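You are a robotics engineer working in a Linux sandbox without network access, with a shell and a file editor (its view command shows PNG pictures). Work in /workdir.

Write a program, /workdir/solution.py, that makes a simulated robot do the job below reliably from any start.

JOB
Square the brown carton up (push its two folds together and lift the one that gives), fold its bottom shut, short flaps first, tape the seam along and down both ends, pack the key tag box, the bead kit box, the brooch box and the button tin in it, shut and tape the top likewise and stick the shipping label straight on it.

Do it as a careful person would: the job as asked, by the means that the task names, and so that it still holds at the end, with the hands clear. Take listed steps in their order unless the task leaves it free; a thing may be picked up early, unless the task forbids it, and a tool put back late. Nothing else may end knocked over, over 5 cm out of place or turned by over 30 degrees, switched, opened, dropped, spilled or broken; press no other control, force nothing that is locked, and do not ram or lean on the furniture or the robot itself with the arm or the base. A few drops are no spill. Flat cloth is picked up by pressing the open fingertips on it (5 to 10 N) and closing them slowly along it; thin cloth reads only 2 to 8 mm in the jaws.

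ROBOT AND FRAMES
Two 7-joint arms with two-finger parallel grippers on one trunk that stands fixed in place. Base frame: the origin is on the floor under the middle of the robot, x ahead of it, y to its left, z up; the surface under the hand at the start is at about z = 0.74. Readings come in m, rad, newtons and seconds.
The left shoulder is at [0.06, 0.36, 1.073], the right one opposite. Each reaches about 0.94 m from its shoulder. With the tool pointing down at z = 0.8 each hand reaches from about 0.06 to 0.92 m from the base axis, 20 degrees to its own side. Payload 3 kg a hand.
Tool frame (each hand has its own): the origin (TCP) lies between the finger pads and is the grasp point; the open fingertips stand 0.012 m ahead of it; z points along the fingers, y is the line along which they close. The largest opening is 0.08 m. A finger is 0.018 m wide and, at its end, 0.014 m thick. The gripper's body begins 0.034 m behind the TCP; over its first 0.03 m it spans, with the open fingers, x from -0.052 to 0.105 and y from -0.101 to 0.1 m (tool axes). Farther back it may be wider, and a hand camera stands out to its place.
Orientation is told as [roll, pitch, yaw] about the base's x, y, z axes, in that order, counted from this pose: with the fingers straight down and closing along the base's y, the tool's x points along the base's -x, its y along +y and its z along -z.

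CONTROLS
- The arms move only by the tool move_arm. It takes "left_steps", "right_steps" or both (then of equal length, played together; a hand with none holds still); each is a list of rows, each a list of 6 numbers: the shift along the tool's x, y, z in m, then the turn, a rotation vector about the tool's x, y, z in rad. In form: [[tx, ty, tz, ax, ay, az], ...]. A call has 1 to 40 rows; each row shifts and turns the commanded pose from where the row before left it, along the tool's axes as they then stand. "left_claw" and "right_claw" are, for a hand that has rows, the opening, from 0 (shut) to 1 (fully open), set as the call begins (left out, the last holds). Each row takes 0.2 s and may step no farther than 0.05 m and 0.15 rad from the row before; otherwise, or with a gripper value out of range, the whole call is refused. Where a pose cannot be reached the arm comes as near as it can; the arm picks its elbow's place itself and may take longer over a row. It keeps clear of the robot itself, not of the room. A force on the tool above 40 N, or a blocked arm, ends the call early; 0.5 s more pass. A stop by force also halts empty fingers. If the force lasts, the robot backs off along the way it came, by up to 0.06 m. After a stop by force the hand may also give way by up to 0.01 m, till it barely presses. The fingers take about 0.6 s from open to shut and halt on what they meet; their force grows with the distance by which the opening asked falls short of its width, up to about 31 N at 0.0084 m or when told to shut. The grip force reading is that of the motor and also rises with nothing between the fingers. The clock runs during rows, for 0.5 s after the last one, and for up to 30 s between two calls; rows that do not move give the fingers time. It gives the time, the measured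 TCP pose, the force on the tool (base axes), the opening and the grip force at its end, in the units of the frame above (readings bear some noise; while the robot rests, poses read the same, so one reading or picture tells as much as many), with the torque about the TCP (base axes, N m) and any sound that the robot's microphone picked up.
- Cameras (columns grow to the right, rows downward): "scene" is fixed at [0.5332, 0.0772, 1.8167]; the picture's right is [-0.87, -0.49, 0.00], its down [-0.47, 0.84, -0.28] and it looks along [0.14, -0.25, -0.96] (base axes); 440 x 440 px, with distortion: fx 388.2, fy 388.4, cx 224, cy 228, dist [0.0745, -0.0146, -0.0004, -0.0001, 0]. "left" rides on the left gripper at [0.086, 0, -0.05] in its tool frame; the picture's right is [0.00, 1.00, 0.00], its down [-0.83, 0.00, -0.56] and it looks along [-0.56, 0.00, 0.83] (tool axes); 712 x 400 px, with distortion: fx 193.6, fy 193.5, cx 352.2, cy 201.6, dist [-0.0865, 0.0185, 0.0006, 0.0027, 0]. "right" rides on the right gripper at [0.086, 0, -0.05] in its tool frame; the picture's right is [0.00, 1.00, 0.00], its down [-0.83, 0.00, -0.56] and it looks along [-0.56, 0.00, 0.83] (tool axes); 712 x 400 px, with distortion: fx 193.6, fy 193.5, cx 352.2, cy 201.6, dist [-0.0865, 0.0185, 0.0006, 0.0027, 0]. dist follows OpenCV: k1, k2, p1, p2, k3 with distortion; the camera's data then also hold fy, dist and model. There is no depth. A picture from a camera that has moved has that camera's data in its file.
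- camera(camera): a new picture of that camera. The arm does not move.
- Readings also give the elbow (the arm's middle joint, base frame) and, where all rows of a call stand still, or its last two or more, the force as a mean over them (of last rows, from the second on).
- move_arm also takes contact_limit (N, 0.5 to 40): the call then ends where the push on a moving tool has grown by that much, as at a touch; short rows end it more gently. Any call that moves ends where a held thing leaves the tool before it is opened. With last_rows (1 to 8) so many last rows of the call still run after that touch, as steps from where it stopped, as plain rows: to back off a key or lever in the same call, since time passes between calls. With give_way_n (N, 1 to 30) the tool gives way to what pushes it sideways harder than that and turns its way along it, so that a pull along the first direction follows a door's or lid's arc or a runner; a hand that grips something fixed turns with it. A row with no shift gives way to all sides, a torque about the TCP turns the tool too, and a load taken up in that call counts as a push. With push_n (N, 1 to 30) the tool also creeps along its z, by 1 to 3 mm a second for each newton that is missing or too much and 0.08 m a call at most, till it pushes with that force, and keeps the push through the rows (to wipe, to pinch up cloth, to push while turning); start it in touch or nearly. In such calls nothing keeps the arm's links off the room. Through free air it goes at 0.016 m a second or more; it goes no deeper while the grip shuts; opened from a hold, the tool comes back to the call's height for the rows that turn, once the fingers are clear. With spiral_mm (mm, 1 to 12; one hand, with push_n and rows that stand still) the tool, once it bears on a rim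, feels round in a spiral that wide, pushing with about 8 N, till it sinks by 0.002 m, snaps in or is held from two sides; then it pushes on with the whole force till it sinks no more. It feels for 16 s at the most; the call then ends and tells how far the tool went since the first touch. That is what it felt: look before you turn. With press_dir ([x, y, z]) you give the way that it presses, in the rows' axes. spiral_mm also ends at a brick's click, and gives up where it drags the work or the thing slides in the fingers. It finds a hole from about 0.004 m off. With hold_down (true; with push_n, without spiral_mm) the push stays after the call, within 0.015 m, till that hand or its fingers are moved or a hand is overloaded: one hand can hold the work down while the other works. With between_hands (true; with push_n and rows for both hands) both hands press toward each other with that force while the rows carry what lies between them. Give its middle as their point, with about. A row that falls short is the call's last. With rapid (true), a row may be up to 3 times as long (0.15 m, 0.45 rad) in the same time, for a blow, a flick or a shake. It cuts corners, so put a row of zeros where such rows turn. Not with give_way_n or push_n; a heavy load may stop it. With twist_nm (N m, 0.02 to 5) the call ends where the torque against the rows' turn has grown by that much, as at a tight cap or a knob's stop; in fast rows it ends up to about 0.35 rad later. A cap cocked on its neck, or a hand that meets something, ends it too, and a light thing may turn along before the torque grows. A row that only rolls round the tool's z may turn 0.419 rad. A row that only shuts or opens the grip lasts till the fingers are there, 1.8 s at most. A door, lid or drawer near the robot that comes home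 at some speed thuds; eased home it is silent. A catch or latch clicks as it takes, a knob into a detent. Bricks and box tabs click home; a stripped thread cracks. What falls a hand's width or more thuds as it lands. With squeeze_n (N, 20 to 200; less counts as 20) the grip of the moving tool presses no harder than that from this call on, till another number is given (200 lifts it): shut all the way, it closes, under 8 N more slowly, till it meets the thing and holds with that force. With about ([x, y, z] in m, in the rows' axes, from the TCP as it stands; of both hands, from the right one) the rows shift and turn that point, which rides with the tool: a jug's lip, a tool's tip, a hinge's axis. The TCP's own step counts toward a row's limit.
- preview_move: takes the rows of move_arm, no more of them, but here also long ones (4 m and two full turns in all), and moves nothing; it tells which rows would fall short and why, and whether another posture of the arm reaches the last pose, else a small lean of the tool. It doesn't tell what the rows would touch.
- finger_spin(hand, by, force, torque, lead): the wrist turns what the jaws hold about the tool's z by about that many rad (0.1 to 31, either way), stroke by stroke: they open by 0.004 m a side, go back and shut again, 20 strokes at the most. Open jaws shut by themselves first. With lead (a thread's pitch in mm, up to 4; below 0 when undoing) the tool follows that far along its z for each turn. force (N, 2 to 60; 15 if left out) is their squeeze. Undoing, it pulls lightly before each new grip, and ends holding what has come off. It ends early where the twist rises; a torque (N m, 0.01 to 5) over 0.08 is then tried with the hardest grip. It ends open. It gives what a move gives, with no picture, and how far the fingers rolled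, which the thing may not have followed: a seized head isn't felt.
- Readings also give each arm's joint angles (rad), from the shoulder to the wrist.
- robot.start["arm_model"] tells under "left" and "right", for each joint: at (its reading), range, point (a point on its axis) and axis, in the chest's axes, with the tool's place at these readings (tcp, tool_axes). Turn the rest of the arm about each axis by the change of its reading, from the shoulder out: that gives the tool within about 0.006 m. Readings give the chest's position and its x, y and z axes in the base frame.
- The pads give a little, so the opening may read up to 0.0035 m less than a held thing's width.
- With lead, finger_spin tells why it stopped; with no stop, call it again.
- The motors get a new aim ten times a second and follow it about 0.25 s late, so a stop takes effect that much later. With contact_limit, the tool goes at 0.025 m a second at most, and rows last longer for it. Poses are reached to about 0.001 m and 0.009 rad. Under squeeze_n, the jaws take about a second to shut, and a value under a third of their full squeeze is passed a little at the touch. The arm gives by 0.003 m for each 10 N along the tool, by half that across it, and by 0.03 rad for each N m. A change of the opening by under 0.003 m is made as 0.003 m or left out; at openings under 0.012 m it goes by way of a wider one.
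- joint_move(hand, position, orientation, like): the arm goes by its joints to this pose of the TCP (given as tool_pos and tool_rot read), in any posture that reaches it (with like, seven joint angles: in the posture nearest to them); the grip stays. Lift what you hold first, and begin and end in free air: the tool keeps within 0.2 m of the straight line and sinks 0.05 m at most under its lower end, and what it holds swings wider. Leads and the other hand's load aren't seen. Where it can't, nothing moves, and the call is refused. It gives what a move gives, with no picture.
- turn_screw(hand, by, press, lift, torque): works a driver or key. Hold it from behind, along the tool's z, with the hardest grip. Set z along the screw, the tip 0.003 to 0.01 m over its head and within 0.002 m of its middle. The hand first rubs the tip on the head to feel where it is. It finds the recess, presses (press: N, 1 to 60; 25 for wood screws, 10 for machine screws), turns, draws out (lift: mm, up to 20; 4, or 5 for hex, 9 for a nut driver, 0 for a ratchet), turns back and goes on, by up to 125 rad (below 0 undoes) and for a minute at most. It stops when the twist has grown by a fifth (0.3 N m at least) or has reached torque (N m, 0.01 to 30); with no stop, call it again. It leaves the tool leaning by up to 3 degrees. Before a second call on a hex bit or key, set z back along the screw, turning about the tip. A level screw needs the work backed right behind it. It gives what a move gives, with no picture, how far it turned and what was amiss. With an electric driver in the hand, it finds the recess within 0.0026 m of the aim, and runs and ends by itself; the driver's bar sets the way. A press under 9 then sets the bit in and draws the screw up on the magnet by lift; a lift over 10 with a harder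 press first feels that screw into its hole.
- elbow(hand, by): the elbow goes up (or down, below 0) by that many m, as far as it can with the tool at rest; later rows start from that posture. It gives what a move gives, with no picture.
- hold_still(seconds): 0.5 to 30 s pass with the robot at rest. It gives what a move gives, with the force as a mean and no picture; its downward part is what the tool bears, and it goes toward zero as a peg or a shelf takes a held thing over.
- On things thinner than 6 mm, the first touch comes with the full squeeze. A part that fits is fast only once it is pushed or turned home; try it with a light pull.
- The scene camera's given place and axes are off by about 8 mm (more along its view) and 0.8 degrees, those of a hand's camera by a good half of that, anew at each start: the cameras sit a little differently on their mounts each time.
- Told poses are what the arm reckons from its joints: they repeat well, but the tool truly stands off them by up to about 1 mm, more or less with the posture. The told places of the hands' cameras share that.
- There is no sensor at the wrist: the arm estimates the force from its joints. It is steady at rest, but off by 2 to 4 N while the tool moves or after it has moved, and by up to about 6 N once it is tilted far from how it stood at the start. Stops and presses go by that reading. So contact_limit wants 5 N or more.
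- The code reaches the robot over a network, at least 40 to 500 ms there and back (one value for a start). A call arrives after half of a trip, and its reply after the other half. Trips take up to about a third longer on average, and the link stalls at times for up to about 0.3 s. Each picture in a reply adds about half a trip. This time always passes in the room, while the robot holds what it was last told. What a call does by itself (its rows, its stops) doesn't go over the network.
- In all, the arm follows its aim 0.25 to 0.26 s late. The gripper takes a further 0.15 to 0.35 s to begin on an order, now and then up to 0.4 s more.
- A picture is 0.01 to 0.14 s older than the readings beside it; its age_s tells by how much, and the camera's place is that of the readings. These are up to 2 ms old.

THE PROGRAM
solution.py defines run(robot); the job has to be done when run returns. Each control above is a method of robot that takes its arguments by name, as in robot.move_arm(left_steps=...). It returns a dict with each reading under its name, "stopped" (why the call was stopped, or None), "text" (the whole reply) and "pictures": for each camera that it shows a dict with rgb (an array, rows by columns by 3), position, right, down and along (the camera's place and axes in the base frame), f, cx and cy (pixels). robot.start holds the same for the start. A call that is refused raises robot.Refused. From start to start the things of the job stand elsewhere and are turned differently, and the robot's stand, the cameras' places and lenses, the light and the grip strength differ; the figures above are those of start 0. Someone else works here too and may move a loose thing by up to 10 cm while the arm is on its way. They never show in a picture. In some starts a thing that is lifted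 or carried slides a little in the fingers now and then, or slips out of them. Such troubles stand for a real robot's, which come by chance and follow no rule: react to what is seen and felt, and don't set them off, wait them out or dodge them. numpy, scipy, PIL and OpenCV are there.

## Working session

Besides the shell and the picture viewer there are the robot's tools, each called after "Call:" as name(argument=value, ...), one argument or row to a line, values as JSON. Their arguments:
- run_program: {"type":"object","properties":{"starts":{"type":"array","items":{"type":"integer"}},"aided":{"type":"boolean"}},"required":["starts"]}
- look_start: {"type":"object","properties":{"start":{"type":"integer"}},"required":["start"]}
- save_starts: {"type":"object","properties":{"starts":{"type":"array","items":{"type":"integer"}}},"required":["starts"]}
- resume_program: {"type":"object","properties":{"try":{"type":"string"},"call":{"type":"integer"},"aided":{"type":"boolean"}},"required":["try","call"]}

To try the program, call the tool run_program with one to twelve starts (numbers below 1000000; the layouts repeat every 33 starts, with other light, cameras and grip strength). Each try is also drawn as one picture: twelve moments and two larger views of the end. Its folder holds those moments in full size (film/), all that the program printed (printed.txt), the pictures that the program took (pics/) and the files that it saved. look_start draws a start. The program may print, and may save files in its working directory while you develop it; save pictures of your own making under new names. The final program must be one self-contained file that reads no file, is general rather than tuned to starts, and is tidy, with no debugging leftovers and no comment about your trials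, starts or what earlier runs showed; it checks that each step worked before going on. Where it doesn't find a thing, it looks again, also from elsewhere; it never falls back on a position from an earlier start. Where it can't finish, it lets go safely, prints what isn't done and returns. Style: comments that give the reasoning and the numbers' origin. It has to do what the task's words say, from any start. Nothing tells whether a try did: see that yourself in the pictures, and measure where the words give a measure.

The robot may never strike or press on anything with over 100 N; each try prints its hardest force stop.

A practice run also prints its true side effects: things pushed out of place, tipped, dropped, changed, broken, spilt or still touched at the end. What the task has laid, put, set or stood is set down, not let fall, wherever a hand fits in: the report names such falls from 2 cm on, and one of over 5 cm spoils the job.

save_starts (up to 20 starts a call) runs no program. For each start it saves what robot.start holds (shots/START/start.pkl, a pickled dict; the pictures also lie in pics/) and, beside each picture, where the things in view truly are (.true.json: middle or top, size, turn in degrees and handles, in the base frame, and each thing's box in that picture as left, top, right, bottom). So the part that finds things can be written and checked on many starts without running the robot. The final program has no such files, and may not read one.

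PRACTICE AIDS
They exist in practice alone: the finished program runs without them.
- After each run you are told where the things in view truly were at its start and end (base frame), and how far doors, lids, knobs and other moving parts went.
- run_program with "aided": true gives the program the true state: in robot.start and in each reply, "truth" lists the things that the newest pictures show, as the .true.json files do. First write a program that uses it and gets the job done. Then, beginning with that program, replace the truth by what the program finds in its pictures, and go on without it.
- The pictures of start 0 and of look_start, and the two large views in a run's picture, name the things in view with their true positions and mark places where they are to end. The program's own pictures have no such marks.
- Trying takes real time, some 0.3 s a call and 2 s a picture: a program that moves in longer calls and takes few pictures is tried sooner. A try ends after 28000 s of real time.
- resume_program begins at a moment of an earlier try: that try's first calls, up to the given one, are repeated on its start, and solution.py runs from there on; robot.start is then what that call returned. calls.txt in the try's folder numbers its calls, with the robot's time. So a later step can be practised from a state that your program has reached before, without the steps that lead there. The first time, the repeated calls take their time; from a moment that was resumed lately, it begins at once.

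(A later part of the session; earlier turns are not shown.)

View /workdir/tmp/o.png

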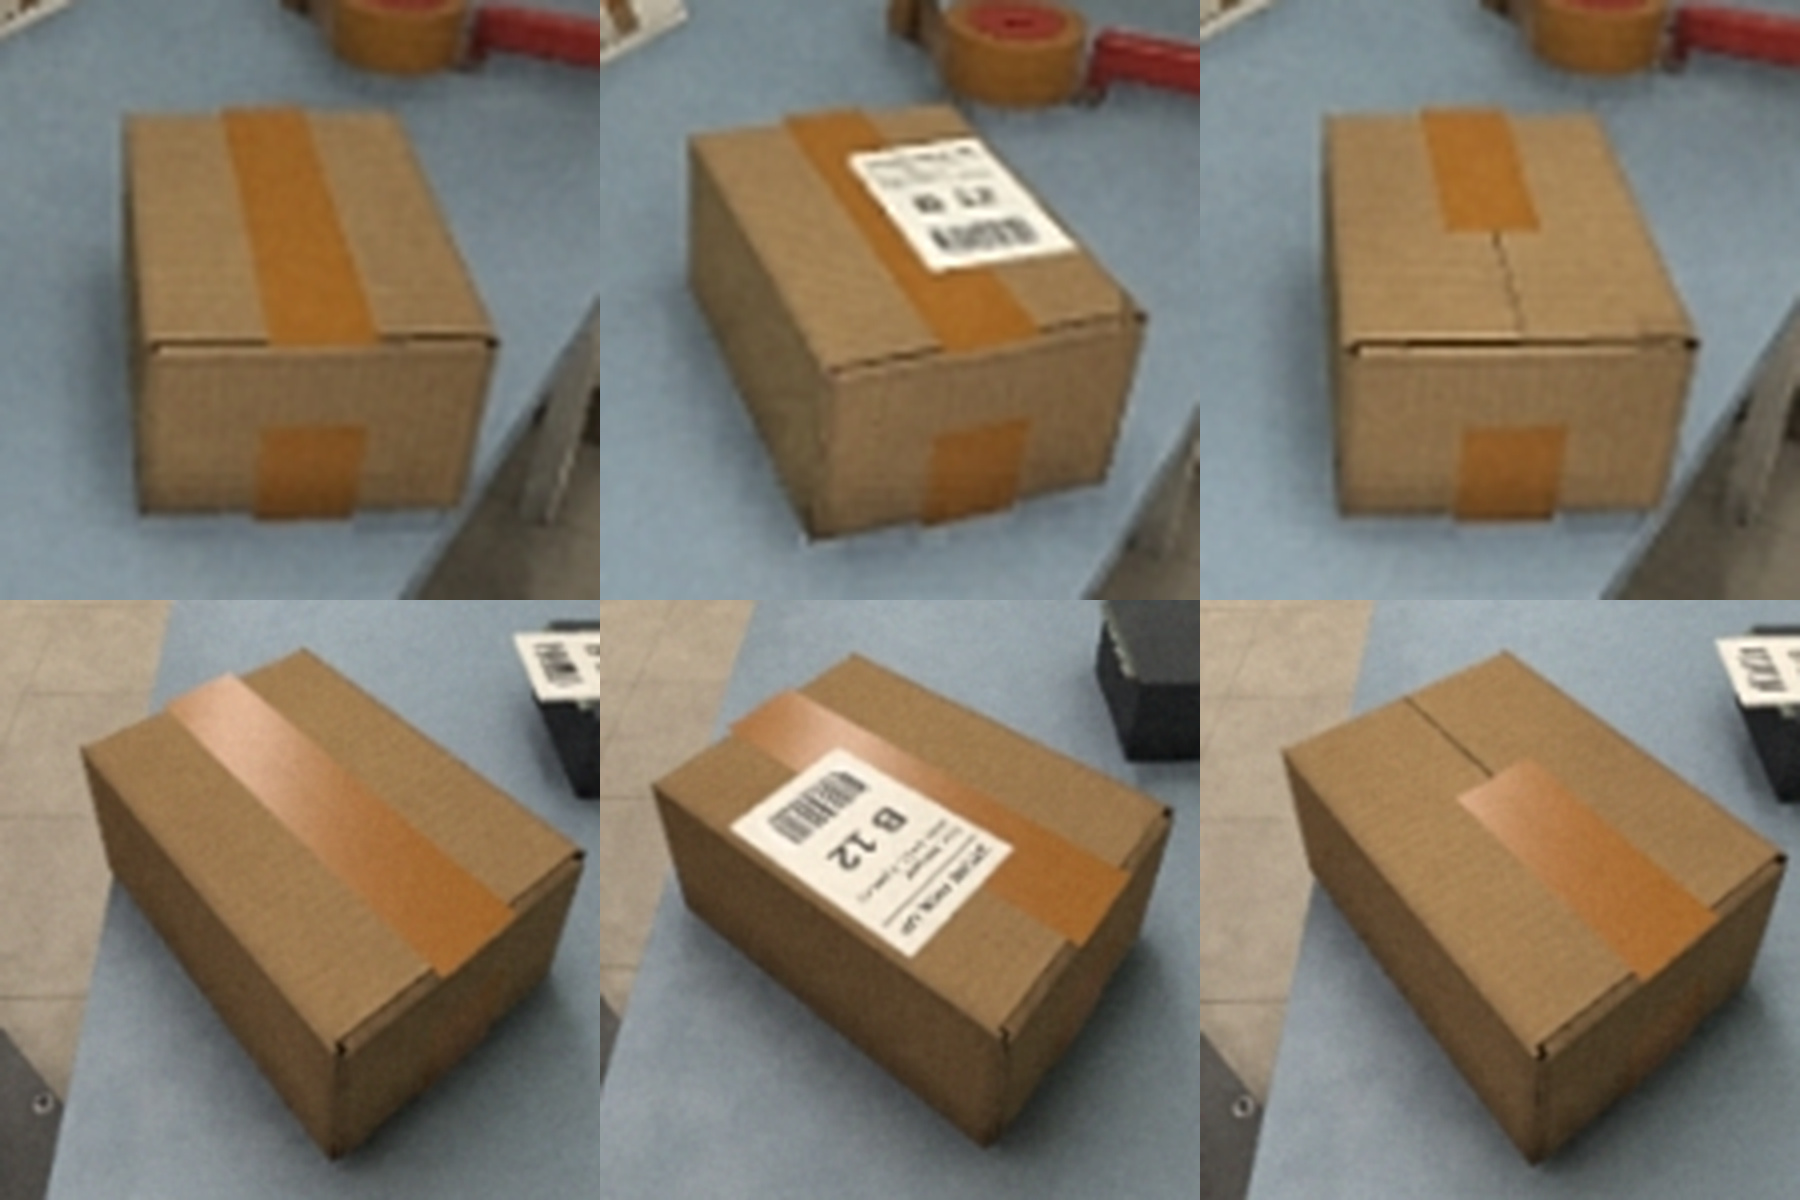

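```bash
cd /workdir; sed -n 1,205p src/e_job.py
```

```text
# ---------------------------------------------------------------- the job

# The hand's body just fits between the short flaps, so the goods go in a row across the middle, two high.
# For each: the grasp's offset and lean, which let the camera clear the near rim, then its y, what it lies on,
# and how high over that or over the table it is brought there.
PACKING = (('bead kit box', 0.029, 8, 0.03, None, 0.015), ('brooch box', 0, 12, -0.046, None, 0.019),
           ('key tag box', 0.029, 8, 0.031, 'bead kit box', 0.008), ('button tin', 0, 12, -0.045, 'brooch box', 0.008))


class Job:
    """The steps of the job. Each goes on from the state that it finds, so that it can be tried again."""

    def __init__(self, robot):
        self.robot, self.arms = robot, Arms(robot)
        self.mounts = {hand: np.zeros(6) for hand in HANDS}
        self.views = {hand: View(hand, robot.start['pictures'][hand], self.mounts) for hand in HANDS}      # the newest
        self.site = vec(0.62, -0.11)        # where both arms have most freedom for all that is done to the carton
        self.box, self.bottom = None, 0     # its frame, and how far the lower flaps are folded in
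        self.flaps, self.former = np.zeros(4), []       # the upper flaps' angles, and those that they may still have
        self.inside = {}                    # how much the open box showed of each of the goods' colours
        self.gun_state = 'at home'          # or 'in use', or 'astray'
        self.missed = []                    # grips on the fallen gun that have not worked
        self.half = {name: half for name, (_, half) in GOODS.items()}       # the goods' half sizes as they lie
        self.handled = None                 # the one of the goods that was gone for and isn't put down yet

    def steps(self):
        return (('looking at the table', self.survey), ('making room', self.make_room),
                ('squaring the carton up', self.square_up), ('standing it bottom up', self.stand_up),
                ('folding the bottom', self.fold), ('taping the bottom', self.tape),
                ('turning it over', self.turn_over), ('packing', self.pack), ('folding the top', self.fold),
                ('taping the top', self.tape), ('labelling', self.stick_label))

    def attempt(self, name, step):
        """Tries a step till it works, and gives whether it did. It bears with a dozen slips, or four other troubles."""
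        troubles = 0
        while troubles < 12:
            try:
                if troubles and self.box is not None:
                    self.measure_box()
                step()
                return True
            except Trouble as trouble:
                print('Trouble in %s: %s' % (name, trouble))
                troubles += 1 if isinstance(trouble, Slipped) else 3
                self.let_go()
        return False

    def let_go(self):
        """Puts down what the hands hold, and draws them back from what they touch."""
        arms = self.arms
        with suppress(Trouble):
            if arms.holds('right') and self.gun_state == 'in use':
                arms.move({'right': raised(arms.measured('right'), 0.08)}, step=0.01)
                self.put_gun()
        for hand in HANDS:
            with suppress(Trouble):
                if arms.holds(hand):
                    self.set_down([raised(arms.aim[hand], TABLE + 0.015 - arms.aim[hand][2, 3])], hand)
            if arms.aim[hand][2, 3] < SAFE_HEIGHT - 0.01:
                with suppress(Trouble):
                    arms.grip({hand: arms.width(hand) + 0.014})
                with suppress(Trouble):
                    back = backed(arms.aim[hand], 0.03)
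                    arms.move({hand: [back, raised(back, 0.06)]}, step=0.01)

    # ------------------------------------------------------------ looking and feeling

    def picture(self, hand):
        picture = self.robot.camera(camera=hand)['pictures'][hand]
        self.views[hand] = View(hand, picture, self.mounts, self.views[hand].table)
        return self.views[hand]

    def look(self, poses):
        with suppress(Hindered):        # a picture from wherever the hand has got to is of use as well
            self.arms.prepare_all({hand: [T] * 2 for hand, T in poses.items()}, self.site)
            self.arms.move(poses, opening={hand: 0.08 for hand in poses})
        return [self.picture(hand) for hand in poses]

    def retire(self, hand):
        """Takes a hand out of the other one's way, to where its camera still has the site in view."""
        watching = shifted(view_pose(vec(*self.site, ON_FLAPS), 55 * OUTWARD[hand]), (-0.08, -0.28 * OUTWARD[hand], 0))
        if distance(self.arms.aim[hand], watching) > 0.01:
            self.arms.prepare(hand, [watching] * 2)
            self.arms.grip({hand: 0.08})

    def seek(self, name, find, hands, near, round_by=0.):
        """Looks for a thing where it was last seen, and then from farther off and from other sides."""
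        for azimuths, away in (((-55, 55 + round_by), 0.42), ((-40, 40), 0.56), ((-95, 95), 0.5)):
            found = find(self.look({hand: view_pose(near[:3, 3], azimuths[HANDS.index(hand)], away) for hand in hands}))
            if found is not None:
                return found
        raise Trouble('the %s is not to be seen' % name)

    def locate(self, name, find, hand, places, away):
        """Looks round one place after the other for a thing that has fallen. What is seen far off the pictures'
        middle is looked at again."""
        for _ in range(6):
            place, *places = places
            found = find([self.look({hand: view_pose(vec(*place, TABLE + 0.04), azimuth * OUTWARD[hand], away)})[0]
                          for azimuth in (-20, 35, 90)], self.table)
            if found is not None and np.linalg.norm(found[:2, 3] - place) < 0.13:
                return found
            places = places + [place] if found is None else [found[:2, 3]] + places
        raise Trouble('the %s is not to be seen' % name)

    def approach(self, name, find, place, plan, avoid=()):
        """Brings the hands to the first poses of the paths plan(place), which are over the thing, and looks at
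        it again from there. If it has been moved, begins anew. Gives the thing's place."""
        for _ in range(4):
            paths = plan(place)
            self.arms.prepare_all(paths, self.site, avoid)
            self.arms.move({hand: path[0] for hand, path in paths.items()}, opening={hand: 0.08 for hand in paths})
            seen = find([self.picture(hand) for hand in paths])
            if seen is not None and distance(seen, place) < 0.012 and angle_between(seen, place) < 8:
                return seen
            place = self.seek(name, find, list(paths), place) if seen is None else seen
        raise Trouble('the %s does not stay in place' % name)

    def feel(self, hand, direction, force, give, reach, sound=None):
        """Goes on in that direction till the hand pushes with `force`, or till the sound is heard, and gives how far
        that was. `give` is how far the hand yields to a newton."""
        self.arms.move({hand: self.arms.aim[hand]}, dwell=1)
        free, gone = self.arms.force(hand), 0.
        for _ in range(20):
            missing = force - (free - self.arms.force(hand)) @ direction
            if abs(missing) < 1.5 or sound and sound in self.arms.sounds:
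                return gone
            step = min(missing * give, 0.004)
            gone += step
            if gone > reach:
                break
            self.arms.move({hand: shifted(self.arms.aim[hand], step * direction)}, dwell=2)
        raise Trouble('the %s hand does not feel what it should press on' % hand)

    def rake(self, hand, path, avoid=()):
        """Presses on a thing with 10 N and takes it along: the fingertips grip it better than the table."""
        self.arms.prepare(hand, path, avoid)
        self.arms.move({hand: path[:3]}, opening={hand: 0}, step=0.015)
        last = raised(path[-1], 0.005 - self.feel(hand, -UP, 10, 0.0004, 0.025))
        self.arms.move({hand: [last, raised(last, 0.05)]}, step=0.008)

    def expect(self, flaps, angle):
        """Notes the angle at which those upper flaps are to rest. Till they are seen, they may also stand as before."""
        self.former.append(self.flaps)
        self.flaps = np.where([flap in flaps for flap in FLAPS], angle, self.flaps)

    def see_box(self, views):
        def on_its_side(floor, skew):
            return rolled(raised(floor, CARD / 2 + (SIDE - CARD / 2) * cosd(skew)), 90)
        if self.box[2, 2] < 0.5:
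            found = find_carton(views, on_its_side, level(*self.box[:2, 3], TABLE, heading(self.box[:3, 0])),
                                [np.zeros(4)], [self.bottom] * 4)
            if found is None:
                return None
            if abs(found[1]) > 20:
                raise Trouble('the carton does not stay square')
            self.box = on_its_side(found[0], 0)
        else:
            found = find_carton(views, lambda box, skew: box, self.box, [self.flaps] + self.former, [self.bottom] * 4)
            if found is None:
                return None
            # A flap that hasn't been bent yet stands more truly upright than it can be measured, a short one above all.
            self.box, self.flaps, self.former = found[0], found[2] * (np.abs(found[2]) > (25, 25, 9, 9)), []
        return self.box

    def measure_box(self, hands=HANDS):
        """The box is light and yields a little to every touch. A hand that is not named looks on from where it is.
        The right hand goes round with the box, to keep its end in view."""
        def find(views):
            return self.see_box(views + [self.picture(hand) for hand in HANDS if hand not in hands])
        round_by = np.clip(heading(self.box[:3, 0]) - WORK_YAW, 0, 35)
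        return self.seek('carton', find, hands, raised(self.box, 0.02), round_by)

    def see_flat(self, views):
        return find_flat(views, self.table, self.flat)

    def survey(self):
        """Finds the things. The flat carton, seen from three sides by each hand, also shows how the cameras sit."""
        views = list(self.views.values())
        for x, away in ((0.65, 0.46), (0.58, 0.56)):
            for y, azimuth in ((0.3, 0), (0.05, 50), (0, 100)):
                views += self.look({hand: view_pose(vec(x, -0.15 - y * OUTWARD[hand], TABLE),
                                                    azimuth * OUTWARD[hand], away)
                                    for hand in HANDS})
            for hand in HANDS:
                self.mounts[hand] = np.r_[camera_shift([view for view in views if view.hand == hand]), 0, 0, 0]
            self.table = find_table(views)
            self.flat = find_flat(views, self.table)
            self.goods = {name: find_good(views, self.table, name, self.half[name]) for name in GOODS}
            self.gun, self.label = find_gun(views, self.table), find_label(views, self.table)
            things = {'flat carton': self.flat, 'tape gun': self.gun, 'label': self.label, **self.goods}
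            missing = [name for name, place in things.items() if place is None]
            if not missing:
                break
        else:
            raise Trouble('not to be seen: ' + ', '.join(missing))
        columns = self.table[:, (GRID[0, :, 1] > -0.35) & (GRID[0, :, 1] < 0)]
        self.front = GRID[0, 0, 0] + CELL * np.median(columns.argmax(0))
        self.leaflet = find_leaflet(views, self.table, self.label)
        self.arms.fixtures = self.fixtures()

    # ------------------------------------------------------------ making room
```

```bash
cd /workdir; sed -n 556,815p src/e_job.py
```

```text
            self.measure_box()

    def fold(self):
        self.retire('left')
        for number, flap in enumerate(FLAPS):
            # The short flaps must lie under the long ones, and those must be alike, or pressing them shifts the box.
            short = FLAPS[flap][0]
            for tries in count():
                if self.flaps[number] >= (72 if short else 36):
                    break
                if tries == 4:
                    raise Trouble('the %s flap does not stay down' % flap)
                self.arms.prepare('right', [flap_pose(self.box, flap, angle) for angle in (0, 45, 90, 0)])
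                if short and self.flaps[number] > 30:
                    self.crease(flap)
                else:
                    self.stroke(flap, self.flaps[number])
                self.measure_box(['right'])

    def stroke(self, flap, seen):
        """Presses on a flap's edge and takes it round till it lies level. It springs half of the way back."""
        arms = self.arms
        self.expect([flap], 45)     # that also holds if its edge isn't felt: then it is likely to be folded already
        for first in (seen, seen - 14, seen + 14):      # the fingertips are as wide as 14 degrees of the edge's way
            path = [flap_pose(self.box, flap, angle) for angle in sweep(first, 90, 6)]
            arms.move({'right': raised(path[0], 0.02)}, opening={'right': 0 if FLAPS[flap][0] else 0.05})
            free = arms.force('right')[2]
            arms.move({'right': path[0]}, step=0.005)
            # An upright flap answers with 5 N or more; one that leans in gives way, but can't be missed.
            if seen > 25 or arms.force('right')[2] > free + 3:
                break
            arms.move({'right': raised(path[0], 0.02)})
        else:
            raise Trouble('the edge of the %s flap is not felt' % flap)
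        # A flap that has been bent the other way needs time to take the new bend.
        if arms.move({'right': path[1:]}, step=0.012, dwell=20 * bool(first), contact_limit=25):
            if flap == 'far':       # a short flap is in its way; inside the box's outline that doesn't show
                self.expect(['right', 'left'], 45)
            raise Trouble('the %s flap is blocked' % flap)
        back = [flap_pose(self.box, flap, angle) for angle in (78, 66, 54, 42, 30)]
        arms.move({'right': back + [raised(back[-1], 0.025)]}, step=0.02)

    def crease(self, flap):
        """Bends a short flap far into the box and pinches its crease, so that it stays down under the long ones."""
        def on_face(angles):
            # The inner finger presses, with its outer edge and then with its inner one; the other passes the wall.
            return [flap_pose(self.box, flap, angle, *((0.042, 0.036) if angle <= 90 else (0.028, 0.022)))
                    for angle in angles]
        move, first = self.arms.move, on_face([30])[0]
        move({'right': [raised(first, 0.05), first]}, opening={'right': 0.044}, step=0.02)
        move({'right': on_face([*sweep(36, 90, 9), 100, 110, 120])}, step=0.012)
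        if self.arms.force('right')[2] > 20:
            raise Trouble('a finger has come down on the rim')
        self.flaps[list(FLAPS).index(flap)] = 88
        with suppress(Slipped):     # the flap passes between the fingers, which feels like a thing that is lost
            move({'right': raised(flap_pose(self.box, flap, 90, 0.0033), -0.0165)}, opening={'right': 0.012})
        self.robot.hold_still(seconds=5)
        move({'right': on_face([120])}, opening={'right': 0.044}, dwell=1)
        move({'right': on_face([100, 80, 60])}, step=0.02)

    def spin(self, by):
        """Slides the box round between both hands. They take it by its ends or its sides, as their range allows."""
        for _ in range(6):
            if abs(by) < 4:
                return
            yaw = heading(self.box[:3, 0])
            first = wrap(yaw - np.mean(SPIN_RANGE) + 5 * np.sign(by), 90) + np.mean(SPIN_RANGE) - 5 * np.sign(by)
            reach = SIDE if round((first - yaw) / 90) % 2 else END
            part = np.clip(first + by, *SPIN_RANGE) - first
            way = [level(*(self.box[:2, 3] + share * (self.site - self.box[:2, 3])), self.box[2, 3],
                         first + share * part)
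                   for share in sweep(0, 1, 6 / abs(part))]

            def both(frames, beyond, height=0.):
                return {hand: [raised(spin_pose(hand, frame, reach + beyond), height) for frame in frames]
                        for hand in HANDS}
            self.arms.prepare_all({hand: both(way[:1], 0.04, 0.1)[hand] + both(way, 0)[hand] for hand in HANDS},
                                  self.site)
            self.arms.move(both(way[:1], 0.01, 0.07), opening={hand: 0.06 for hand in HANDS})
            self.arms.move(both(way[:1], 0.01), step=0.012)
            self.arms.move(both(way[:1], -0.005), step=0.005)
            self.arms.move(both(way, -0.005), step=0.02, spin=6)
            self.arms.move(both(way[-1:], 0.01), step=0.01)
            self.arms.move(both(way[-1:], 0.015, 0.07), step=0.015)
            # The box's x stays toward the right hand, so a half turn swaps the flaps' names.
            self.box = level(*way[-1][:3, 3], wrap(yaw + part + 90, 180) - 90)
            if abs(wrap(yaw + part + 90)) > 90:
                self.flaps = self.flaps[[1, 0, 3, 2]]
            by -= part + wrap(heading(self.measure_box()[:3, 0]) - yaw - part, 180)
        raise Trouble('the carton does not turn')

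    # ------------------------------------------------------------ tape

    def tape(self):
        """The wrist can't take the gun round both corners, so each half is taped from its own end, overlapping."""
        if self.gun_state != 'at home':
            self.fetch_gun()
            self.measure_box()
        for tries in count():
            bare = [hand for hand in HANDS if not taped(self.views.values(), self.box, OUTWARD[hand])]
            if not bare:
                return
            if tries == 3:
                raise Trouble('the tape does not hold')
            self.spin(TAPE_YAW - heading(self.box[:3, 0]) - 180 * ('right' not in bare))
            self.arms.prepare('right', [raised(self.gun, 0.17) @ GUN_GRIP, self.gun @ GUN_GRIP])
            self.arms.prepare('left', [hold_pose(self.box, 0.08), hold_pose(self.box, 0)])
            self.arms.move({'left': hold_pose(self.box, 0.07)}, opening={'left': 0.08})
            self.arms.move({'left': hold_pose(self.box, -0.007)}, step=0.008)
            self.take_gun()
            self.run_tape()
            self.put_gun()
            self.arms.move({'left': hold_pose(self.box, 0.07)}, step=0.015)
            self.retire('left')
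            self.measure_box(['right'])

    def ways_to_tape(self, gun):
        """The gun is lifted, swung round over free table and tipped on its edge on the way to the box."""
        work = tape_way(self.box)
        ways = [[raised(gun, 0.27), level(0.7, -0.45, 1.08, heading(gun[:3, 0]) + by),
                 raised(work[0], max(0, 1.05 - (work[0] @ GUN_GRIP)[2, 3]))] for by in (-70, -35, 0, 30, 60)]
        return [[T @ GUN_GRIP for T in way + work + way[::-1]] for way in ways]

    def take_gun(self):
        """Takes the gun up and brings it over the box's end, by the easiest of the ways."""
        chosen = []

        def plan(gun):
            tool = gun @ GUN_GRIP
            paths = [[raised(tool, 0.17), tool] + way + [tool] for way in self.ways_to_tape(gun)]
            chosen[:] = paths[self.arms.easiest('right', paths)]
            return {'right': chosen}
        gun = self.approach('tape gun', lambda views: find_gun(views, self.table), self.gun, plan)
        if distance(gun, self.gun) > 0.025:
            self.gun = gun      # someone has given it another place
        self.grip_gun(gun @ GUN_GRIP, 'in use')
        self.arms.move({'right': chosen[2:5]}, step=0.03, spin=6)
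        self.arms.swivel('right', chosen[5:-3])

    def grip_gun(self, tool, state):
        self.arms.move({'right': backed(tool, 0.06)}, opening={'right': 0.08})
        self.arms.move({'right': tool}, step=0.012)
        self.gun_state = state
        self.arms.grip({'right': 0}, squeeze_n=200)
        if not self.arms.holds('right'):
            raise Trouble('the tape gun is not in the hand')
        self.arms.move({'right': raised(tool, 0.03)}, step=0.01)

    def run_tape(self):
        way, along, arms = [gun @ GUN_GRIP for gun in tape_way(self.box)], self.box[:3, 0], self.arms
        arms.sounds = ''
        # The tape's end takes from about 6 N on, and then the tape is heard coming off the roll.
        for force in (8, 11, 14):
            arms.move({'right': way[:2]}, step=0.02)
            self.feel('right', -along, force, 0.0007, 0.03, 'rip')
            arms.move({'right': raised(arms.aim['right'], 0.047)}, step=0.005)
            if 'rip' in arms.sounds:
                break
            arms.move({'right': shifted(arms.aim['right'], 0.03 * along)}, step=0.01)
        else:
            raise Trouble('the tape does not take')
        arms.move({'right': way[2:5]}, step=0.012, spin=5)
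        self.feel('right', -UP, 8, 0.0004, 0.02)
        self.expect(FLAPS, 90)
        arms.move({'right': shifted(arms.aim['right'], -along * (END + 0.003))}, step=0.008)
        arms.move({'right': [raised(arms.aim['right'], 0.02), way[-1]]}, step=0.015)

    def put_gun(self):
        """Goes back by a way that the arm can follow from its present posture, or else changes that."""
        arms, tool = self.arms, self.gun @ GUN_GRIP
        ways = [way[-3:] for way in self.ways_to_tape(self.gun)]
        if distance(arms.aim['right'], tool) < 0.3:
            ways = [[raised(tool, max(0.1, arms.aim['right'][2, 3] - tool[2, 3]))]]
        with suppress(Hindered):
            arms.move({'right': max(ways, key=lambda way: arms.ease_now('right', way + [tool]))}, step=0.03, spin=6)
            arms.swivel('right', [tool])
        if angle_between(arms.aim['right'], tool) > 1 or arms.ease_now('right', [tool]) < 0:
            arms.prepare('right', [raised(tool, 0.17), tool])
        arms.move({'right': [raised(tool, 0.1), raised(tool, 0.015)]}, step=0.02)
        self.set_down([raised(tool, -0.002)], 'right')
        self.gun_state = 'at home'
        arms.move({'right': raised(tool, 0.15)}, opening={'right': 0.05}, step=0.02)

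    def fetch_gun(self):
        """Brings the gun back from wherever and however it has fallen, till it is seen lying in its place."""
        arms, near = self.arms, at(self.box, (0.3, 0, 0))[:2]
        # Here it swings round clear of everything, and about this heading the arm can tip it up on its edge.
        spare = level(self.front + 0.2, -0.48, TABLE + GUN_MIDDLE, -90)
        self.retire('left')
        for _ in range(8):
            gun = self.locate('tape gun', find_fallen_gun, 'right', [near, self.gun[:2, 3], self.site], 0.46)
            if distance(gun, self.gun) < 0.015 and angle_between(gun, self.gun) < 10:
                self.gun_state = 'at home'
                return
            path = self.way_home(gun, spare)
            if path is None:
                top = vec(*at(gun, ROLL)[:2], gun_shape(gun)[1][:, 2].max())
                way = (spare - gun)[:3, 3] * (1, 1, 0) - (0.06, 0, 0)       # there the arm reaches every side of it
                way *= min(1, 0.1 / np.linalg.norm(way))
                self.rake('right', raking_path(top, 40, unit((top - SHOULDER['right'])[:2]), way), [self.bulk()])
                near = self.arms.aim['right'][:2, 3]
                continue
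            self.missed.append(inv(gun) @ path[1])
            arms.prepare('right', path, [self.bulk()])
            arms.move({'right': path[0]})
            self.grip_gun(path[1], 'astray')
            self.missed = []
            arms.move({'right': path[2:-2] + [raised(path[-2], 0.02)]}, step=0.025, spin=6)
            self.set_down([raised(path[-2], -0.015)], 'right')
            near = (path[-2] @ inv(path[1]) @ gun)[:2, 3]
            arms.move({'right': path[-1]}, opening={'right': 0.08}, step=0.01)
        raise Trouble('the tape gun does not come back to its place')

    def way_home(self, gun, spare):
        """The hand's path with the fallen gun, if there is one. It is carried low unless something is in the way."""
        things = self.leaflet + [(raised(self.box, -FLAP), (END, SIDE, TOP + FLAP)), (pose(), (2, 2, TABLE))]

        def room(tools):
            return clearance(np.vstack([at(T, hand_points(0.08)) for T in tools]), things)

        def drawback(choice):
            # Best are a flat laying down, a grip near the roll's middle and an upright hand.
            grip, laid = choice
            return (laid[2, 3] - 0.1 * laid[2, 2] + 0.3 * np.linalg.norm(grip[:3, 3] - ROLL) + 0.03 * (gun @ grip)[2, 2]
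                    + sum(np.allclose(grip, missed) for missed in self.missed))

        def descent(grip):
            return hand_boxes(densify([Arms.overhead('right', backed(gun @ grip, 0.08)), backed(gun @ grip, 0.08)]))
        grips = [grip for grip in gun_grips() if clearance(gun_points(gun), descent(grip)) > 0]
        choices = [(grip, laid) for grip, laid in product(grips, laying_poses(self.gun, spare))
                   if room([backed(T @ grip, back) for T in (gun, laid) for back in (0, 0.06)]) > 0.003]
        for grip, laid in sorted(choices, key=drawback):
            for height in (max(gun[2, 3], laid[2, 3]) + 0.04, 1.02):
                way = [pose((*place[:2, 3], height), T[:3, :3])
                       for place, T in ((gun, gun), (spare, gun), (spare, laid), (laid, laid))]
                path = [backed(gun @ grip, 0.08)] + [T @ grip for T in [gun, *way, laid]] + [backed(laid @ grip, 0.06)]
                free = min(room(densify(path[2:-2])),
                           clearance(np.vstack([gun_points(T) for T in densify(way)]), things))
                if free > -0.005 and self.arms.ease('right', path, [self.bulk()]) > 0.1:
                    return path
        return None

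    # ------------------------------------------------------------ packing

    def bend_near_flap(self, there, back, opening):
        """The left hand takes the near flap along one path and lets it go along the other, while the right
        hand holds the box by pressing on the right flap's edge."""
        move, brace = self.arms.move, [brace_pose(self.box, height) for height in (0.03, 0.004)]
        self.retire('left')
        self.arms.prepare('right', brace, hand_boxes([Arms.overhead('left', there[0])] + there[::4] + back[::4]))
        move({'right': brace}, opening={'right': 0.07}, step=0.02)
        self.feel('right', -UP, 20, 0.0004, 0.022)
        self.arms.prepare('left', there + back)
        move({'left': there[0]}, opening={'left': opening}, step=0.03)
        move({'left': there[1:]}, step=0.007, dwell=25)
        move({'left': back}, step=0.015)
        self.retire('left')
        move({'right': brace_pose(self.box, 0.04)}, step=0.015)
        self.measure_box()
```

```bash
cd /workdir; sed -n 395,470p src/d_eyes.py; grep -n -i "tape\|gun\|roller" src/c_poses.py src/a_geom.py | head -60
```

```text
                            numbers[4:], lower)
    evidence, doubt = [view.toward('brown') for view in views], (0.03, 0.03, 15, 8, 5, 5, 5, 5)

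    def best_way(place):
        # A flap that stands before other card hardly shows in the outline, and then the likeliest way counts.
        # The grain accounts for up to 6 points of misfit, a short flap's edge in the wrong place for about 20.
        tried = [fit(views, evidence, shape, np.r_[place, upper], doubt) for upper in uppers]
        misfits = [sum(view.misfit(shape(numbers), image) for view, image in zip(views, evidence))
                   for numbers, _ in tried]
        misfits[0] -= 10
        return tried[np.argmin(misfits)]
    first = np.r_[guess[:2, 3], heading(guess[:3, 0]), 0]
    numbers, support = best_way(first)
    if support < 0.4:
        guesses = [np.r_[first + (x, y, 0, 0), upper] for upper in uppers
                   for x in sweep(-0.1, 0.1, 0.05) for y in sweep(-0.1, 0.1, 0.05)]
        numbers, support = best_way(best_fit(views, evidence, shape, guesses, doubt)[0][:4])
    return (level(*numbers[:2], guess[2, 3], numbers[2]), numbers[3], numbers[4:]) if support >= 0.3 else None


def taped(views, box, end):
    """Whether tape lies on both sides of that half of the seam. It is redder than the card by 0.2, except where a
    lamp is mirrored in it, which is never at the same place in two views."""
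    points = at(box, [[(end * x, y, TOP) for x in sweep(0, 0.1, 0.01)] for y in (-0.008, 0.008, -0.05, 0.05)])
    reds = [view.read(view.tint[..., 0], view.pixels(points)) for view in views]
    return np.any([red[:2] > red[2:] + 0.07 for red in reds], 0).mean() > 0.85


def in_box(view, box, name):
    """How many square millimetres of the box's opening show the colour of one of the goods."""
    x, y = np.meshgrid(sweep(-0.085, 0.085, 0.001), sweep(-0.068, 0.068, 0.001))
    layer = view.read(view.shows(GOODS[name][0]), view.pixels(at(box, np.dstack([x, y, 0 * x + HGT / 2]))))
    return ndimage.binary_opening(layer > 0.5).sum()


def on_feeder(view, label):
    """Whether the label is still in its place. The bare feeder is half as bright as the table, paper is brighter."""
    points = [[(x, y, 0) for x in sweep(-0.02, 0.05, 0.005)] for y in sweep(-0.03, 0.03, 0.005)]
    return np.nanmedian(view.read(view.light, view.pixels(at(label, points)))) > 0.8


def find_stuck_label(views, goal):
    """The label on the box. Paper and print are bluer than card and tape."""
    card, paper = TINTS['brown'][1], TINTS['white'][1]
    return located(views, [np.clip((view.tint[..., 1] - card) / (paper - card), 0, 1) for view in views],
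                   lambda frame: [block(frame, 0, (*LABEL, 0.0002))], goal[2, 3],
                   [(*goal[:2, 3], heading(goal[:3, 0]))], 0.5)
src/c_poses.py:10:WORK_YAW, TAPE_YAW, LABEL_YAW = -87, -53, -38       # headings of the seam at which the arms have most freedom
src/c_poses.py:138:    """The left hand with one finger on each long flap, leaning away from where the gun comes."""
src/c_poses.py:142:# The gun's frame lies in its middle: x from the handle to the roller, z up while it lies on the table.
src/c_poses.py:143:# It is taken next to the roll, where the roller has the least leverage on the grip.
src/c_poses.py:144:GUN_GRIP = pose((-0.04, -0.0165, 0), leaning(28, (1, 0)))
src/c_poses.py:145:ROLLER, ROLLER_RADIUS, GUN_MIDDLE = vec(0.141, -0.05, 0), 0.012, 0.029
src/c_poses.py:149:def gun_pose(box, x, z, lean):
src/c_poses.py:150:    """The gun with its roller's rim x beyond the box's end and z over its top, and its handle `lean` ahead."""
src/c_poses.py:152:    return box @ placed((END + ROLLER_RADIUS + x, 0, TOP + ROLLER_RADIUS + z), rotation, ROLLER)
src/c_poses.py:155:def gun_grips():
src/c_poses.py:156:    """Grips on the handle from its four sides and on the roll's faces, as far as they keep the hand off the gun.
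src/c_poses.py:157:    The plate on the gun's underside reaches back to x = -0.042, and only fingers from above pass beside it."""
src/c_poses.py:164:            if clearance(gun_points(np.eye(4)), hand_boxes([grip])) > -0.005]
src/c_poses.py:168:    """The gun flat at home, or tipped up from there round the roll's rim and round the roller, for a hand that holds
src/c_poses.py:172:    tipped = [frame @ about(ROLLER, (0, 1, 0), pitch) @ about((0, -0.06 * np.sign(roll), -GUN_MIDDLE), (1, 0, 0), roll)
src/c_poses.py:175:    return [home, upside_down] + [raised(gun, TABLE - gun_points(gun)[:, 2].min()) for gun in tipped]
src/c_poses.py:178:def tape_way(box):
src/c_poses.py:179:    """The gun's way: down beside the end wall, up it, round the corner without touching it, along the seam
src/c_poses.py:180:    to beyond its middle, and up till the tape parts. The leans keep the roll off the box and the table."""
src/c_poses.py:181:    return [gun_pose(box, *stage) for stage in (
src/c_poses.py:278:def gun_points(gun):
src/c_poses.py:279:    return np.vstack(gun_shape(gun) + [block(gun, HANDLE, (half, 0.011, 0.014)) for half in (0.013, 0.04)])
src/a_geom.py:1:"""Squares up a flat carton, folds and tapes its bottom, packs the four goods, folds and tapes its top and labels it.
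```

```bash
cd /workdir; sed -n 1,30p src/c_poses.py; sed -n 130,190p src/c_poses.py; sed -n 1,130p src/d_eyes.py
```

```text
# ---------------------------------------------------------------- the things, and how the hands meet them
# The flat carton's frame lies on the table under its middle: x runs from the fold that gives when it
# is lifted to the other fold, y toward the top flaps. The box's frame lies in its middle: x runs
# along the seam toward the right hand, z toward the flaps that are up. Sizes are the things' own.

LEN, WID, HGT, FLAP, CARD = 0.22, 0.15, 0.101, 0.075, 0.0035
END, SIDE, TOP = LEN / 2 + CARD, WID / 2 + CARD, HGT / 2 + CARD     # outer faces, from the box's middle
ON_FLAPS, ON_BOTTOM = TABLE + FLAP + HGT / 2, TABLE + 0.052         # heights of the standing box's middle
FLAPS = {'right': (1, 0), 'left': (-1, 0), 'far': (0, 1), 'near': (0, -1)}      # outward, in the box's frame
WORK_YAW, TAPE_YAW, LABEL_YAW = -87, -53, -38       # headings of the seam at which the arms have most freedom
# Each of the goods has its colour and its half sizes; the fingers close along its y.
GOODS = {'bead kit box': ('purple', vec(0.0425, 0.024, 0.017)), 'brooch box': ('pink', vec(0.025, 0.03, 0.016)),
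         'key tag box': ('green', vec(0.045, 0.0225, 0.014)), 'button tin': ('yellow', vec(0.0255, 0.0255, 0.014))}
LABEL, LABEL_HEIGHT = vec(0.057, 0.038), TABLE + 0.075      # its half sizes, and where it lies on the feeder
LABEL_GOAL, SLANTS = pose((0, -0.033, TOP)), (0, -12, 12, -25)      # on one long flap, as the leaflet shows it
SPIN_RANGE, DRAG_RANGE = (-124, -30), (-105, -45)      # headings that the line between the hands may have
DRAG_REACH = 0.125                      # half of the distance at which upright hands leave each other room
TIP = vec(-0.009, 0, 0.012)             # the fingertips' edge on the side away from the camera
FINGERTIP = vec(0, 0, 0.012)
OUTWARD = {'left': -1, 'right': 1}      # each hand's side, along the carton's x


def together(stages):
    """Turns a list of poses for both hands into a path for each hand."""
    return {hand: [stage[hand] for stage in stages] for hand in stages[0]}


def rolled(frame, angle):
    return frame @ pose(rotation=turn((1, 0, 0), angle))

    """A hand with its open fingers against the wall that lies `reach` to its side of the frame. Only their
    flat sides grip, so the right hand stands upright; the left one leans out, to leave the wrists room."""
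    end = OUTWARD[hand]
    lean, roll, depth = (2, 8, 0.022) if hand == 'right' else (-25, 0, 0.03)
    return frame @ placed((end * reach, 0, TOP - depth), turn((1, 0, 0), roll) @ leaning(lean, (end, 0)), TIP)


def hold_pose(box, height):
    """The left hand with one finger on each long flap, leaning away from where the gun comes."""
    return box @ placed((-0.09, 0, TOP + height), leaning(45, (1, 0)), TIP)


# The gun's frame lies in its middle: x from the handle to the roller, z up while it lies on the table.
# It is taken next to the roll, where the roller has the least leverage on the grip.
GUN_GRIP = pose((-0.04, -0.0165, 0), leaning(28, (1, 0)))
ROLLER, ROLLER_RADIUS, GUN_MIDDLE = vec(0.141, -0.05, 0), 0.012, 0.029
ROLL, ROLL_RADIUS, HANDLE = vec(0.038, 0.007, 0), 0.055, vec(-0.0865, -0.0165, 0)


def gun_pose(box, x, z, lean):
    """The gun with its roller's rim x beyond the box's end and z over its top, and its handle `lean` ahead."""
    rotation = axes((0, -1, 0), (sind(lean), 0, -cosd(lean)))
    return box @ placed((END + ROLLER_RADIUS + x, 0, TOP + ROLLER_RADIUS + z), rotation, ROLLER)


def gun_grips():
    """Grips on the handle from its four sides and on the roll's faces, as far as they keep the hand off the gun.
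    The plate on the gun's underside reaches back to x = -0.042, and only fingers from above pass beside it."""
    grips = [rolled(pose((x, HANDLE[1], 0)), side) @ pose(0.003 * UP, leaning(lean, (1, 0)))
             for x, side in ((-0.045, 0), (-0.07, 0), (-0.07, 90), (-0.07, 180), (-0.07, 270))
             for lean in (-20, 0, 28, 50)]
    rims = [level(*ROLL, way) for way in range(0, 360, 20)]
    grips += [rim @ pose((-0.036, 0, 0), axes((1, 0, 0), (0, 1, 0))) for rim in rims]
    return [grip for plain in grips for grip in (plain, plain @ level(0, 0, 0, 180))
            if clearance(gun_points(np.eye(4)), hand_boxes([grip])) > -0.005]


def laying_poses(home, spare):
    """The gun flat at home, or tipped up from there round the roll's rim and round the roller, for a hand that holds
    it from another side: tipped by less than 65 degrees, it sinks flat. One that lies upside down is first stood on
    its edge at the spare place, or at least laid there with its handle where the arm gets at it best."""
    leans = [(home, roll) for roll in (-40, -52, 40, 52)] + [(spare @ level(0, 0, 0, yaw), -85) for yaw in (-45, 0, 45)]
    tipped = [frame @ about(ROLLER, (0, 1, 0), pitch) @ about((0, -0.06 * np.sign(roll), -GUN_MIDDLE), (1, 0, 0), roll)
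              for frame, roll in leans for pitch in (0, 15, 30)]
    upside_down = rolled(spare @ level(0, 0, 0, 180), 180)
    return [home, upside_down] + [raised(gun, TABLE - gun_points(gun)[:, 2].min()) for gun in tipped]


def tape_way(box):
    """The gun's way: down beside the end wall, up it, round the corner without touching it, along the seam
    to beyond its middle, and up till the tape parts. The leans keep the roll off the box and the table."""
    return [gun_pose(box, *stage) for stage in (
        (0.04, 0.07, -56), (0.012, -0.064, -56), (0.006, -0.012, -56), (0, 0.01, -35), (-0.024, 0.008, -10),
        (-0.14, 0, -10), (-0.095, 0.11, -20))]


def packing_pose(box, y, height):
    """Where one of the goods lies across the box, with its middle at that y and that height over the table."""
    return box @ level(0, y, TABLE + height - box[2, 3], 90)




# ---------------------------------------------------------------- seeing
# A colour is told by its tint: the logarithms of red over green and of blue over green, less the table's.
# That takes out shade and the camera's colour cast. The tints below were measured on the things.

TINTS = {'table': (0, 0), 'white': (0.125, -0.13), 'brown': (0.34, -0.445), 'green': (-0.15, -0.23),
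         'purple': (0.29, 0.23), 'pink': (0.45, 0.01), 'yellow': (0.23, -0.545), 'red': (1.13, -0.23),
         'orange': (0.58, -1.12)}
CELL = 0.005
GRID = np.stack(np.meshgrid(np.arange(0.3, 1.1, CELL), np.arange(-0.85, 0.6, CELL), indexing='ij'), -1)
PADS = vec(0, 0.0325, 0.1018)           # the middle between the open fingers' pads in a rightly set camera's frame
CUBE = np.array([(x, y, z) for x in (-1, 1) for y in (-1, 1) for z in (-1, 1)])


def cell_of(place):
    return tuple(np.round((place - GRID[0, 0]) / CELL).astype(int))


def block(frame, middle, half):
    return at(frame, middle + CUBE * half)


def drum(frame, middle, radius, half):
    return at(frame, [middle + vec(radius * cosd(a), radius * sind(a), z) for a in range(0, 360, 15)
                      for z in (-half, half)])


def carton_shape(box, skew=0., upper=(0, 0, 0, 0), lower=(0, 0, 0, 0)):
    """The walls and flaps, with the end walls turned by `skew` and the flaps folded in by those angles."""
    panels, across = [], vec(sind(skew), cosd(skew), 0)
    for (x, y), *folds in zip(FLAPS.values(), upper, lower):
        middle = vec(x * (END - CARD / 2), 0, 0) + y * (SIDE - CARD / 2) * across
        along, half = (across, SIDE) if x else (vec(1, 0, 0), END)
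        outward = np.cross(along, UP) * (x or -y)
        panels.append(block(box @ pose(middle, axes(UP, along)), 0, (half, CARD / 2, HGT / 2)))
        for fold, up in zip(folds, (UP, -UP)):
            flap = pose(middle + up * HGT / 2, axes(up * cosd(fold) - outward * sind(fold), along))
            panels.append(block(box @ flap, UP * FLAP / 2, (half - CARD, CARD / 2, FLAP / 2)))
    return panels


def flat_shape(flat):
    """The walls, and the flaps, which are a little narrower. It rests 2 degrees open, which lifts the right fold."""
    fold, crease, gap = (LEN + WID) / 2, (LEN - WID) / 2, WID * sind(2)
    return [at(flat, [(x, y, z) for y in (-half, half) for x, z in (
        (-fold - beyond, 0), (-fold - beyond, 2 * CARD), (-crease, 2 * CARD + gap), (fold + beyond, 2 * CARD + gap),
        (fold + beyond, gap), (crease, 0))]) for beyond, half in ((0.002, HGT / 2), (-0.001, HGT / 2 + FLAP))]


def gun_shape(gun):
    """Handle, roll, the bright plate under them, and the roller with the tape that runs to it."""
    plate = ((-0.042, -0.032), (-0.042, 0.024), (0.068, 0.024), (0.15, -0.046), (0.145, -0.055))
    return [block(gun, HANDLE, (0.0665, 0.011, 0.014)), drum(gun, ROLL, ROLL_RADIUS, 0.025),
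            at(gun, [(x, y, z) for x, y in plate for z in (-0.029, -0.027)]),
            np.vstack([drum(gun, ROLLER, ROLLER_RADIUS, 0.027), block(gun, (0.05, -0.04, 0), (0, 0.005, 0.025))])]


class View:
    """A picture from a hand's camera."""

    def __init__(self, hand, picture, mounts, table=None):
        self.hand, self.mounts, self.found = hand, mounts, {}
        self.told = pose(picture['position'], axes(picture['along'], picture['right']))
        self.focal, self.middle = vec(picture['f'], picture['fy']), vec(picture['cx'], picture['cy'])
        self.lens = picture['dist']
        logs = np.log(cv2.GaussianBlur(np.asarray(picture['rgb'], np.float32), (0, 0), 0.7) + 4)
        colours = np.dstack([logs[..., 0] - logs[..., 1], logs[..., 2] - logs[..., 1], logs.mean(2)])
        if table is None:
            # The table is the bluest of what fills much of the middle of the work area.
            seen = self.read(colours, self.pixels(np.insert(GRID[52:110, 50:250], 2, TABLE, 2))).reshape(-1, 3)
            seen = seen[np.isfinite(seen[:, 0])]
            table = np.median(seen[seen[:, 1] - seen[:, 0] > np.median(seen[:, 1] - seen[:, 0])], 0)
        self.table, self.tint, self.light = table, (colours - table)[..., :2], np.exp(colours[..., 2] - table[2])

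    def bearings(self, points, mounts=None):
        """Where the points lie on a plane 1 m before the camera."""
        mount = (mounts or self.mounts)[self.hand]
        local = at(inv(self.told @ placed(PADS + mount[:3], Rotation.from_rotvec(mount[3:]).as_matrix(), PADS)), points)
        return local[..., :2] / np.maximum(local[..., 2:], 1e-3)

    def pixels(self, points, mounts=None):
        x, y = np.moveaxis(self.bearings(points, mounts), -1, 0)
        k1, k2, p1, p2, k3 = self.lens
        r2 = x * x + y * y
        gain = 1 + r2 * (k1 + r2 * (k2 + r2 * k3))
        return self.middle + self.focal * np.stack([x * gain + 2 * p1 * x * y + p2 * (r2 + 2 * x * x),
                                                    y * gain + 2 * p2 * x * y + p1 * (r2 + 2 * y * y)], -1)

    @staticmethod
    def read(image, pixels):
        """The image's values at a table of pixels; not a number outside it."""
        return cv2.remap(np.asarray(image, np.float32), np.clip(pixels, -9, 9999).astype(np.float32), None,
                         cv2.INTER_LINEAR, borderValue=(np.nan,) * 4)

    def shows(self, colour):
        """Where the picture is nearer to that colour than to any other."""
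        if not self.found:
            nearest = np.argmin([((self.tint - tint) ** 2).sum(2) for tint in TINTS.values()], 0)
            self.found = {name: nearest == i for i, name in enumerate(TINTS)}
            # Black has any tint. It is told from shade by being less than half as bright as things near it.
            self.found['black'] = self.light < 0.42 * ndimage.maximum_filter(self.light, 41)
        return self.found[colour]

    def toward(self, *colours):
        """How far each pixel lies on the way from the table's colour to one of those."""
        return np.max([self.tint @ vec(*TINTS[name]) / np.sum(np.square(TINTS[name])) for name in colours], 0)

    def outline(self, solids):
        """Points on the outline of convex solids, as weights of their corners, and the outward directions."""
        corners, first = np.vstack(solids), np.cumsum([0] + [len(solid) for solid in solids])
        plane = self.bearings(corners) * self.focal
        hulls = [n + cv2.convexHull(plane[n:m].astype(np.float32), returnPoints=False)[:, 0]
                 for n, m in zip(first, first[1:])]
        begin, end = np.concatenate(hulls), np.concatenate([np.roll(hull, -1) for hull in hulls])
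        lengths = np.linalg.norm(plane[end] - plane[begin], axis=1) + 1e-9
        outward = (plane[end] - plane[begin])[:, ::-1] * (1, -1) / lengths[:, None]
        counts = np.minimum(np.round(lengths / 4), 60).astype(int)
        edge = np.repeat(np.arange(len(begin)), counts)
        share = ((np.arange(len(edge)) - np.repeat(np.cumsum(counts) - counts, counts) + 0.5) / counts[edge])[:, None]
        ends = np.eye(len(corners))[begin[edge]], np.eye(len(corners))[end[edge]]
        weights = (1 - share) * ends[0] + share * ends[1]
        # A point is on the outline if the place 1.5 pixels outside it lies in no solid.
        beyond = (self.bearings(weights @ corners) * self.focal + 1.5 * outward[edge]) @ outward.T
        beyond -= (plane[begin] * outward).sum(1)
        free = (np.maximum.reduceat(beyond, np.cumsum([0] + [len(hull) for hull in hulls[:-1]]), 1) > 0).all(1)
        way = self.pixels((weights + 0.01 * (ends[1] - ends[0])) @ corners) - self.pixels(weights @ corners)
        return weights[free], (way[:, ::-1] * (1, -1) / np.linalg.norm(way + 1e-12, axis=1)[:, None])[free]

    def edges(self, solids, evidence, reach):
```

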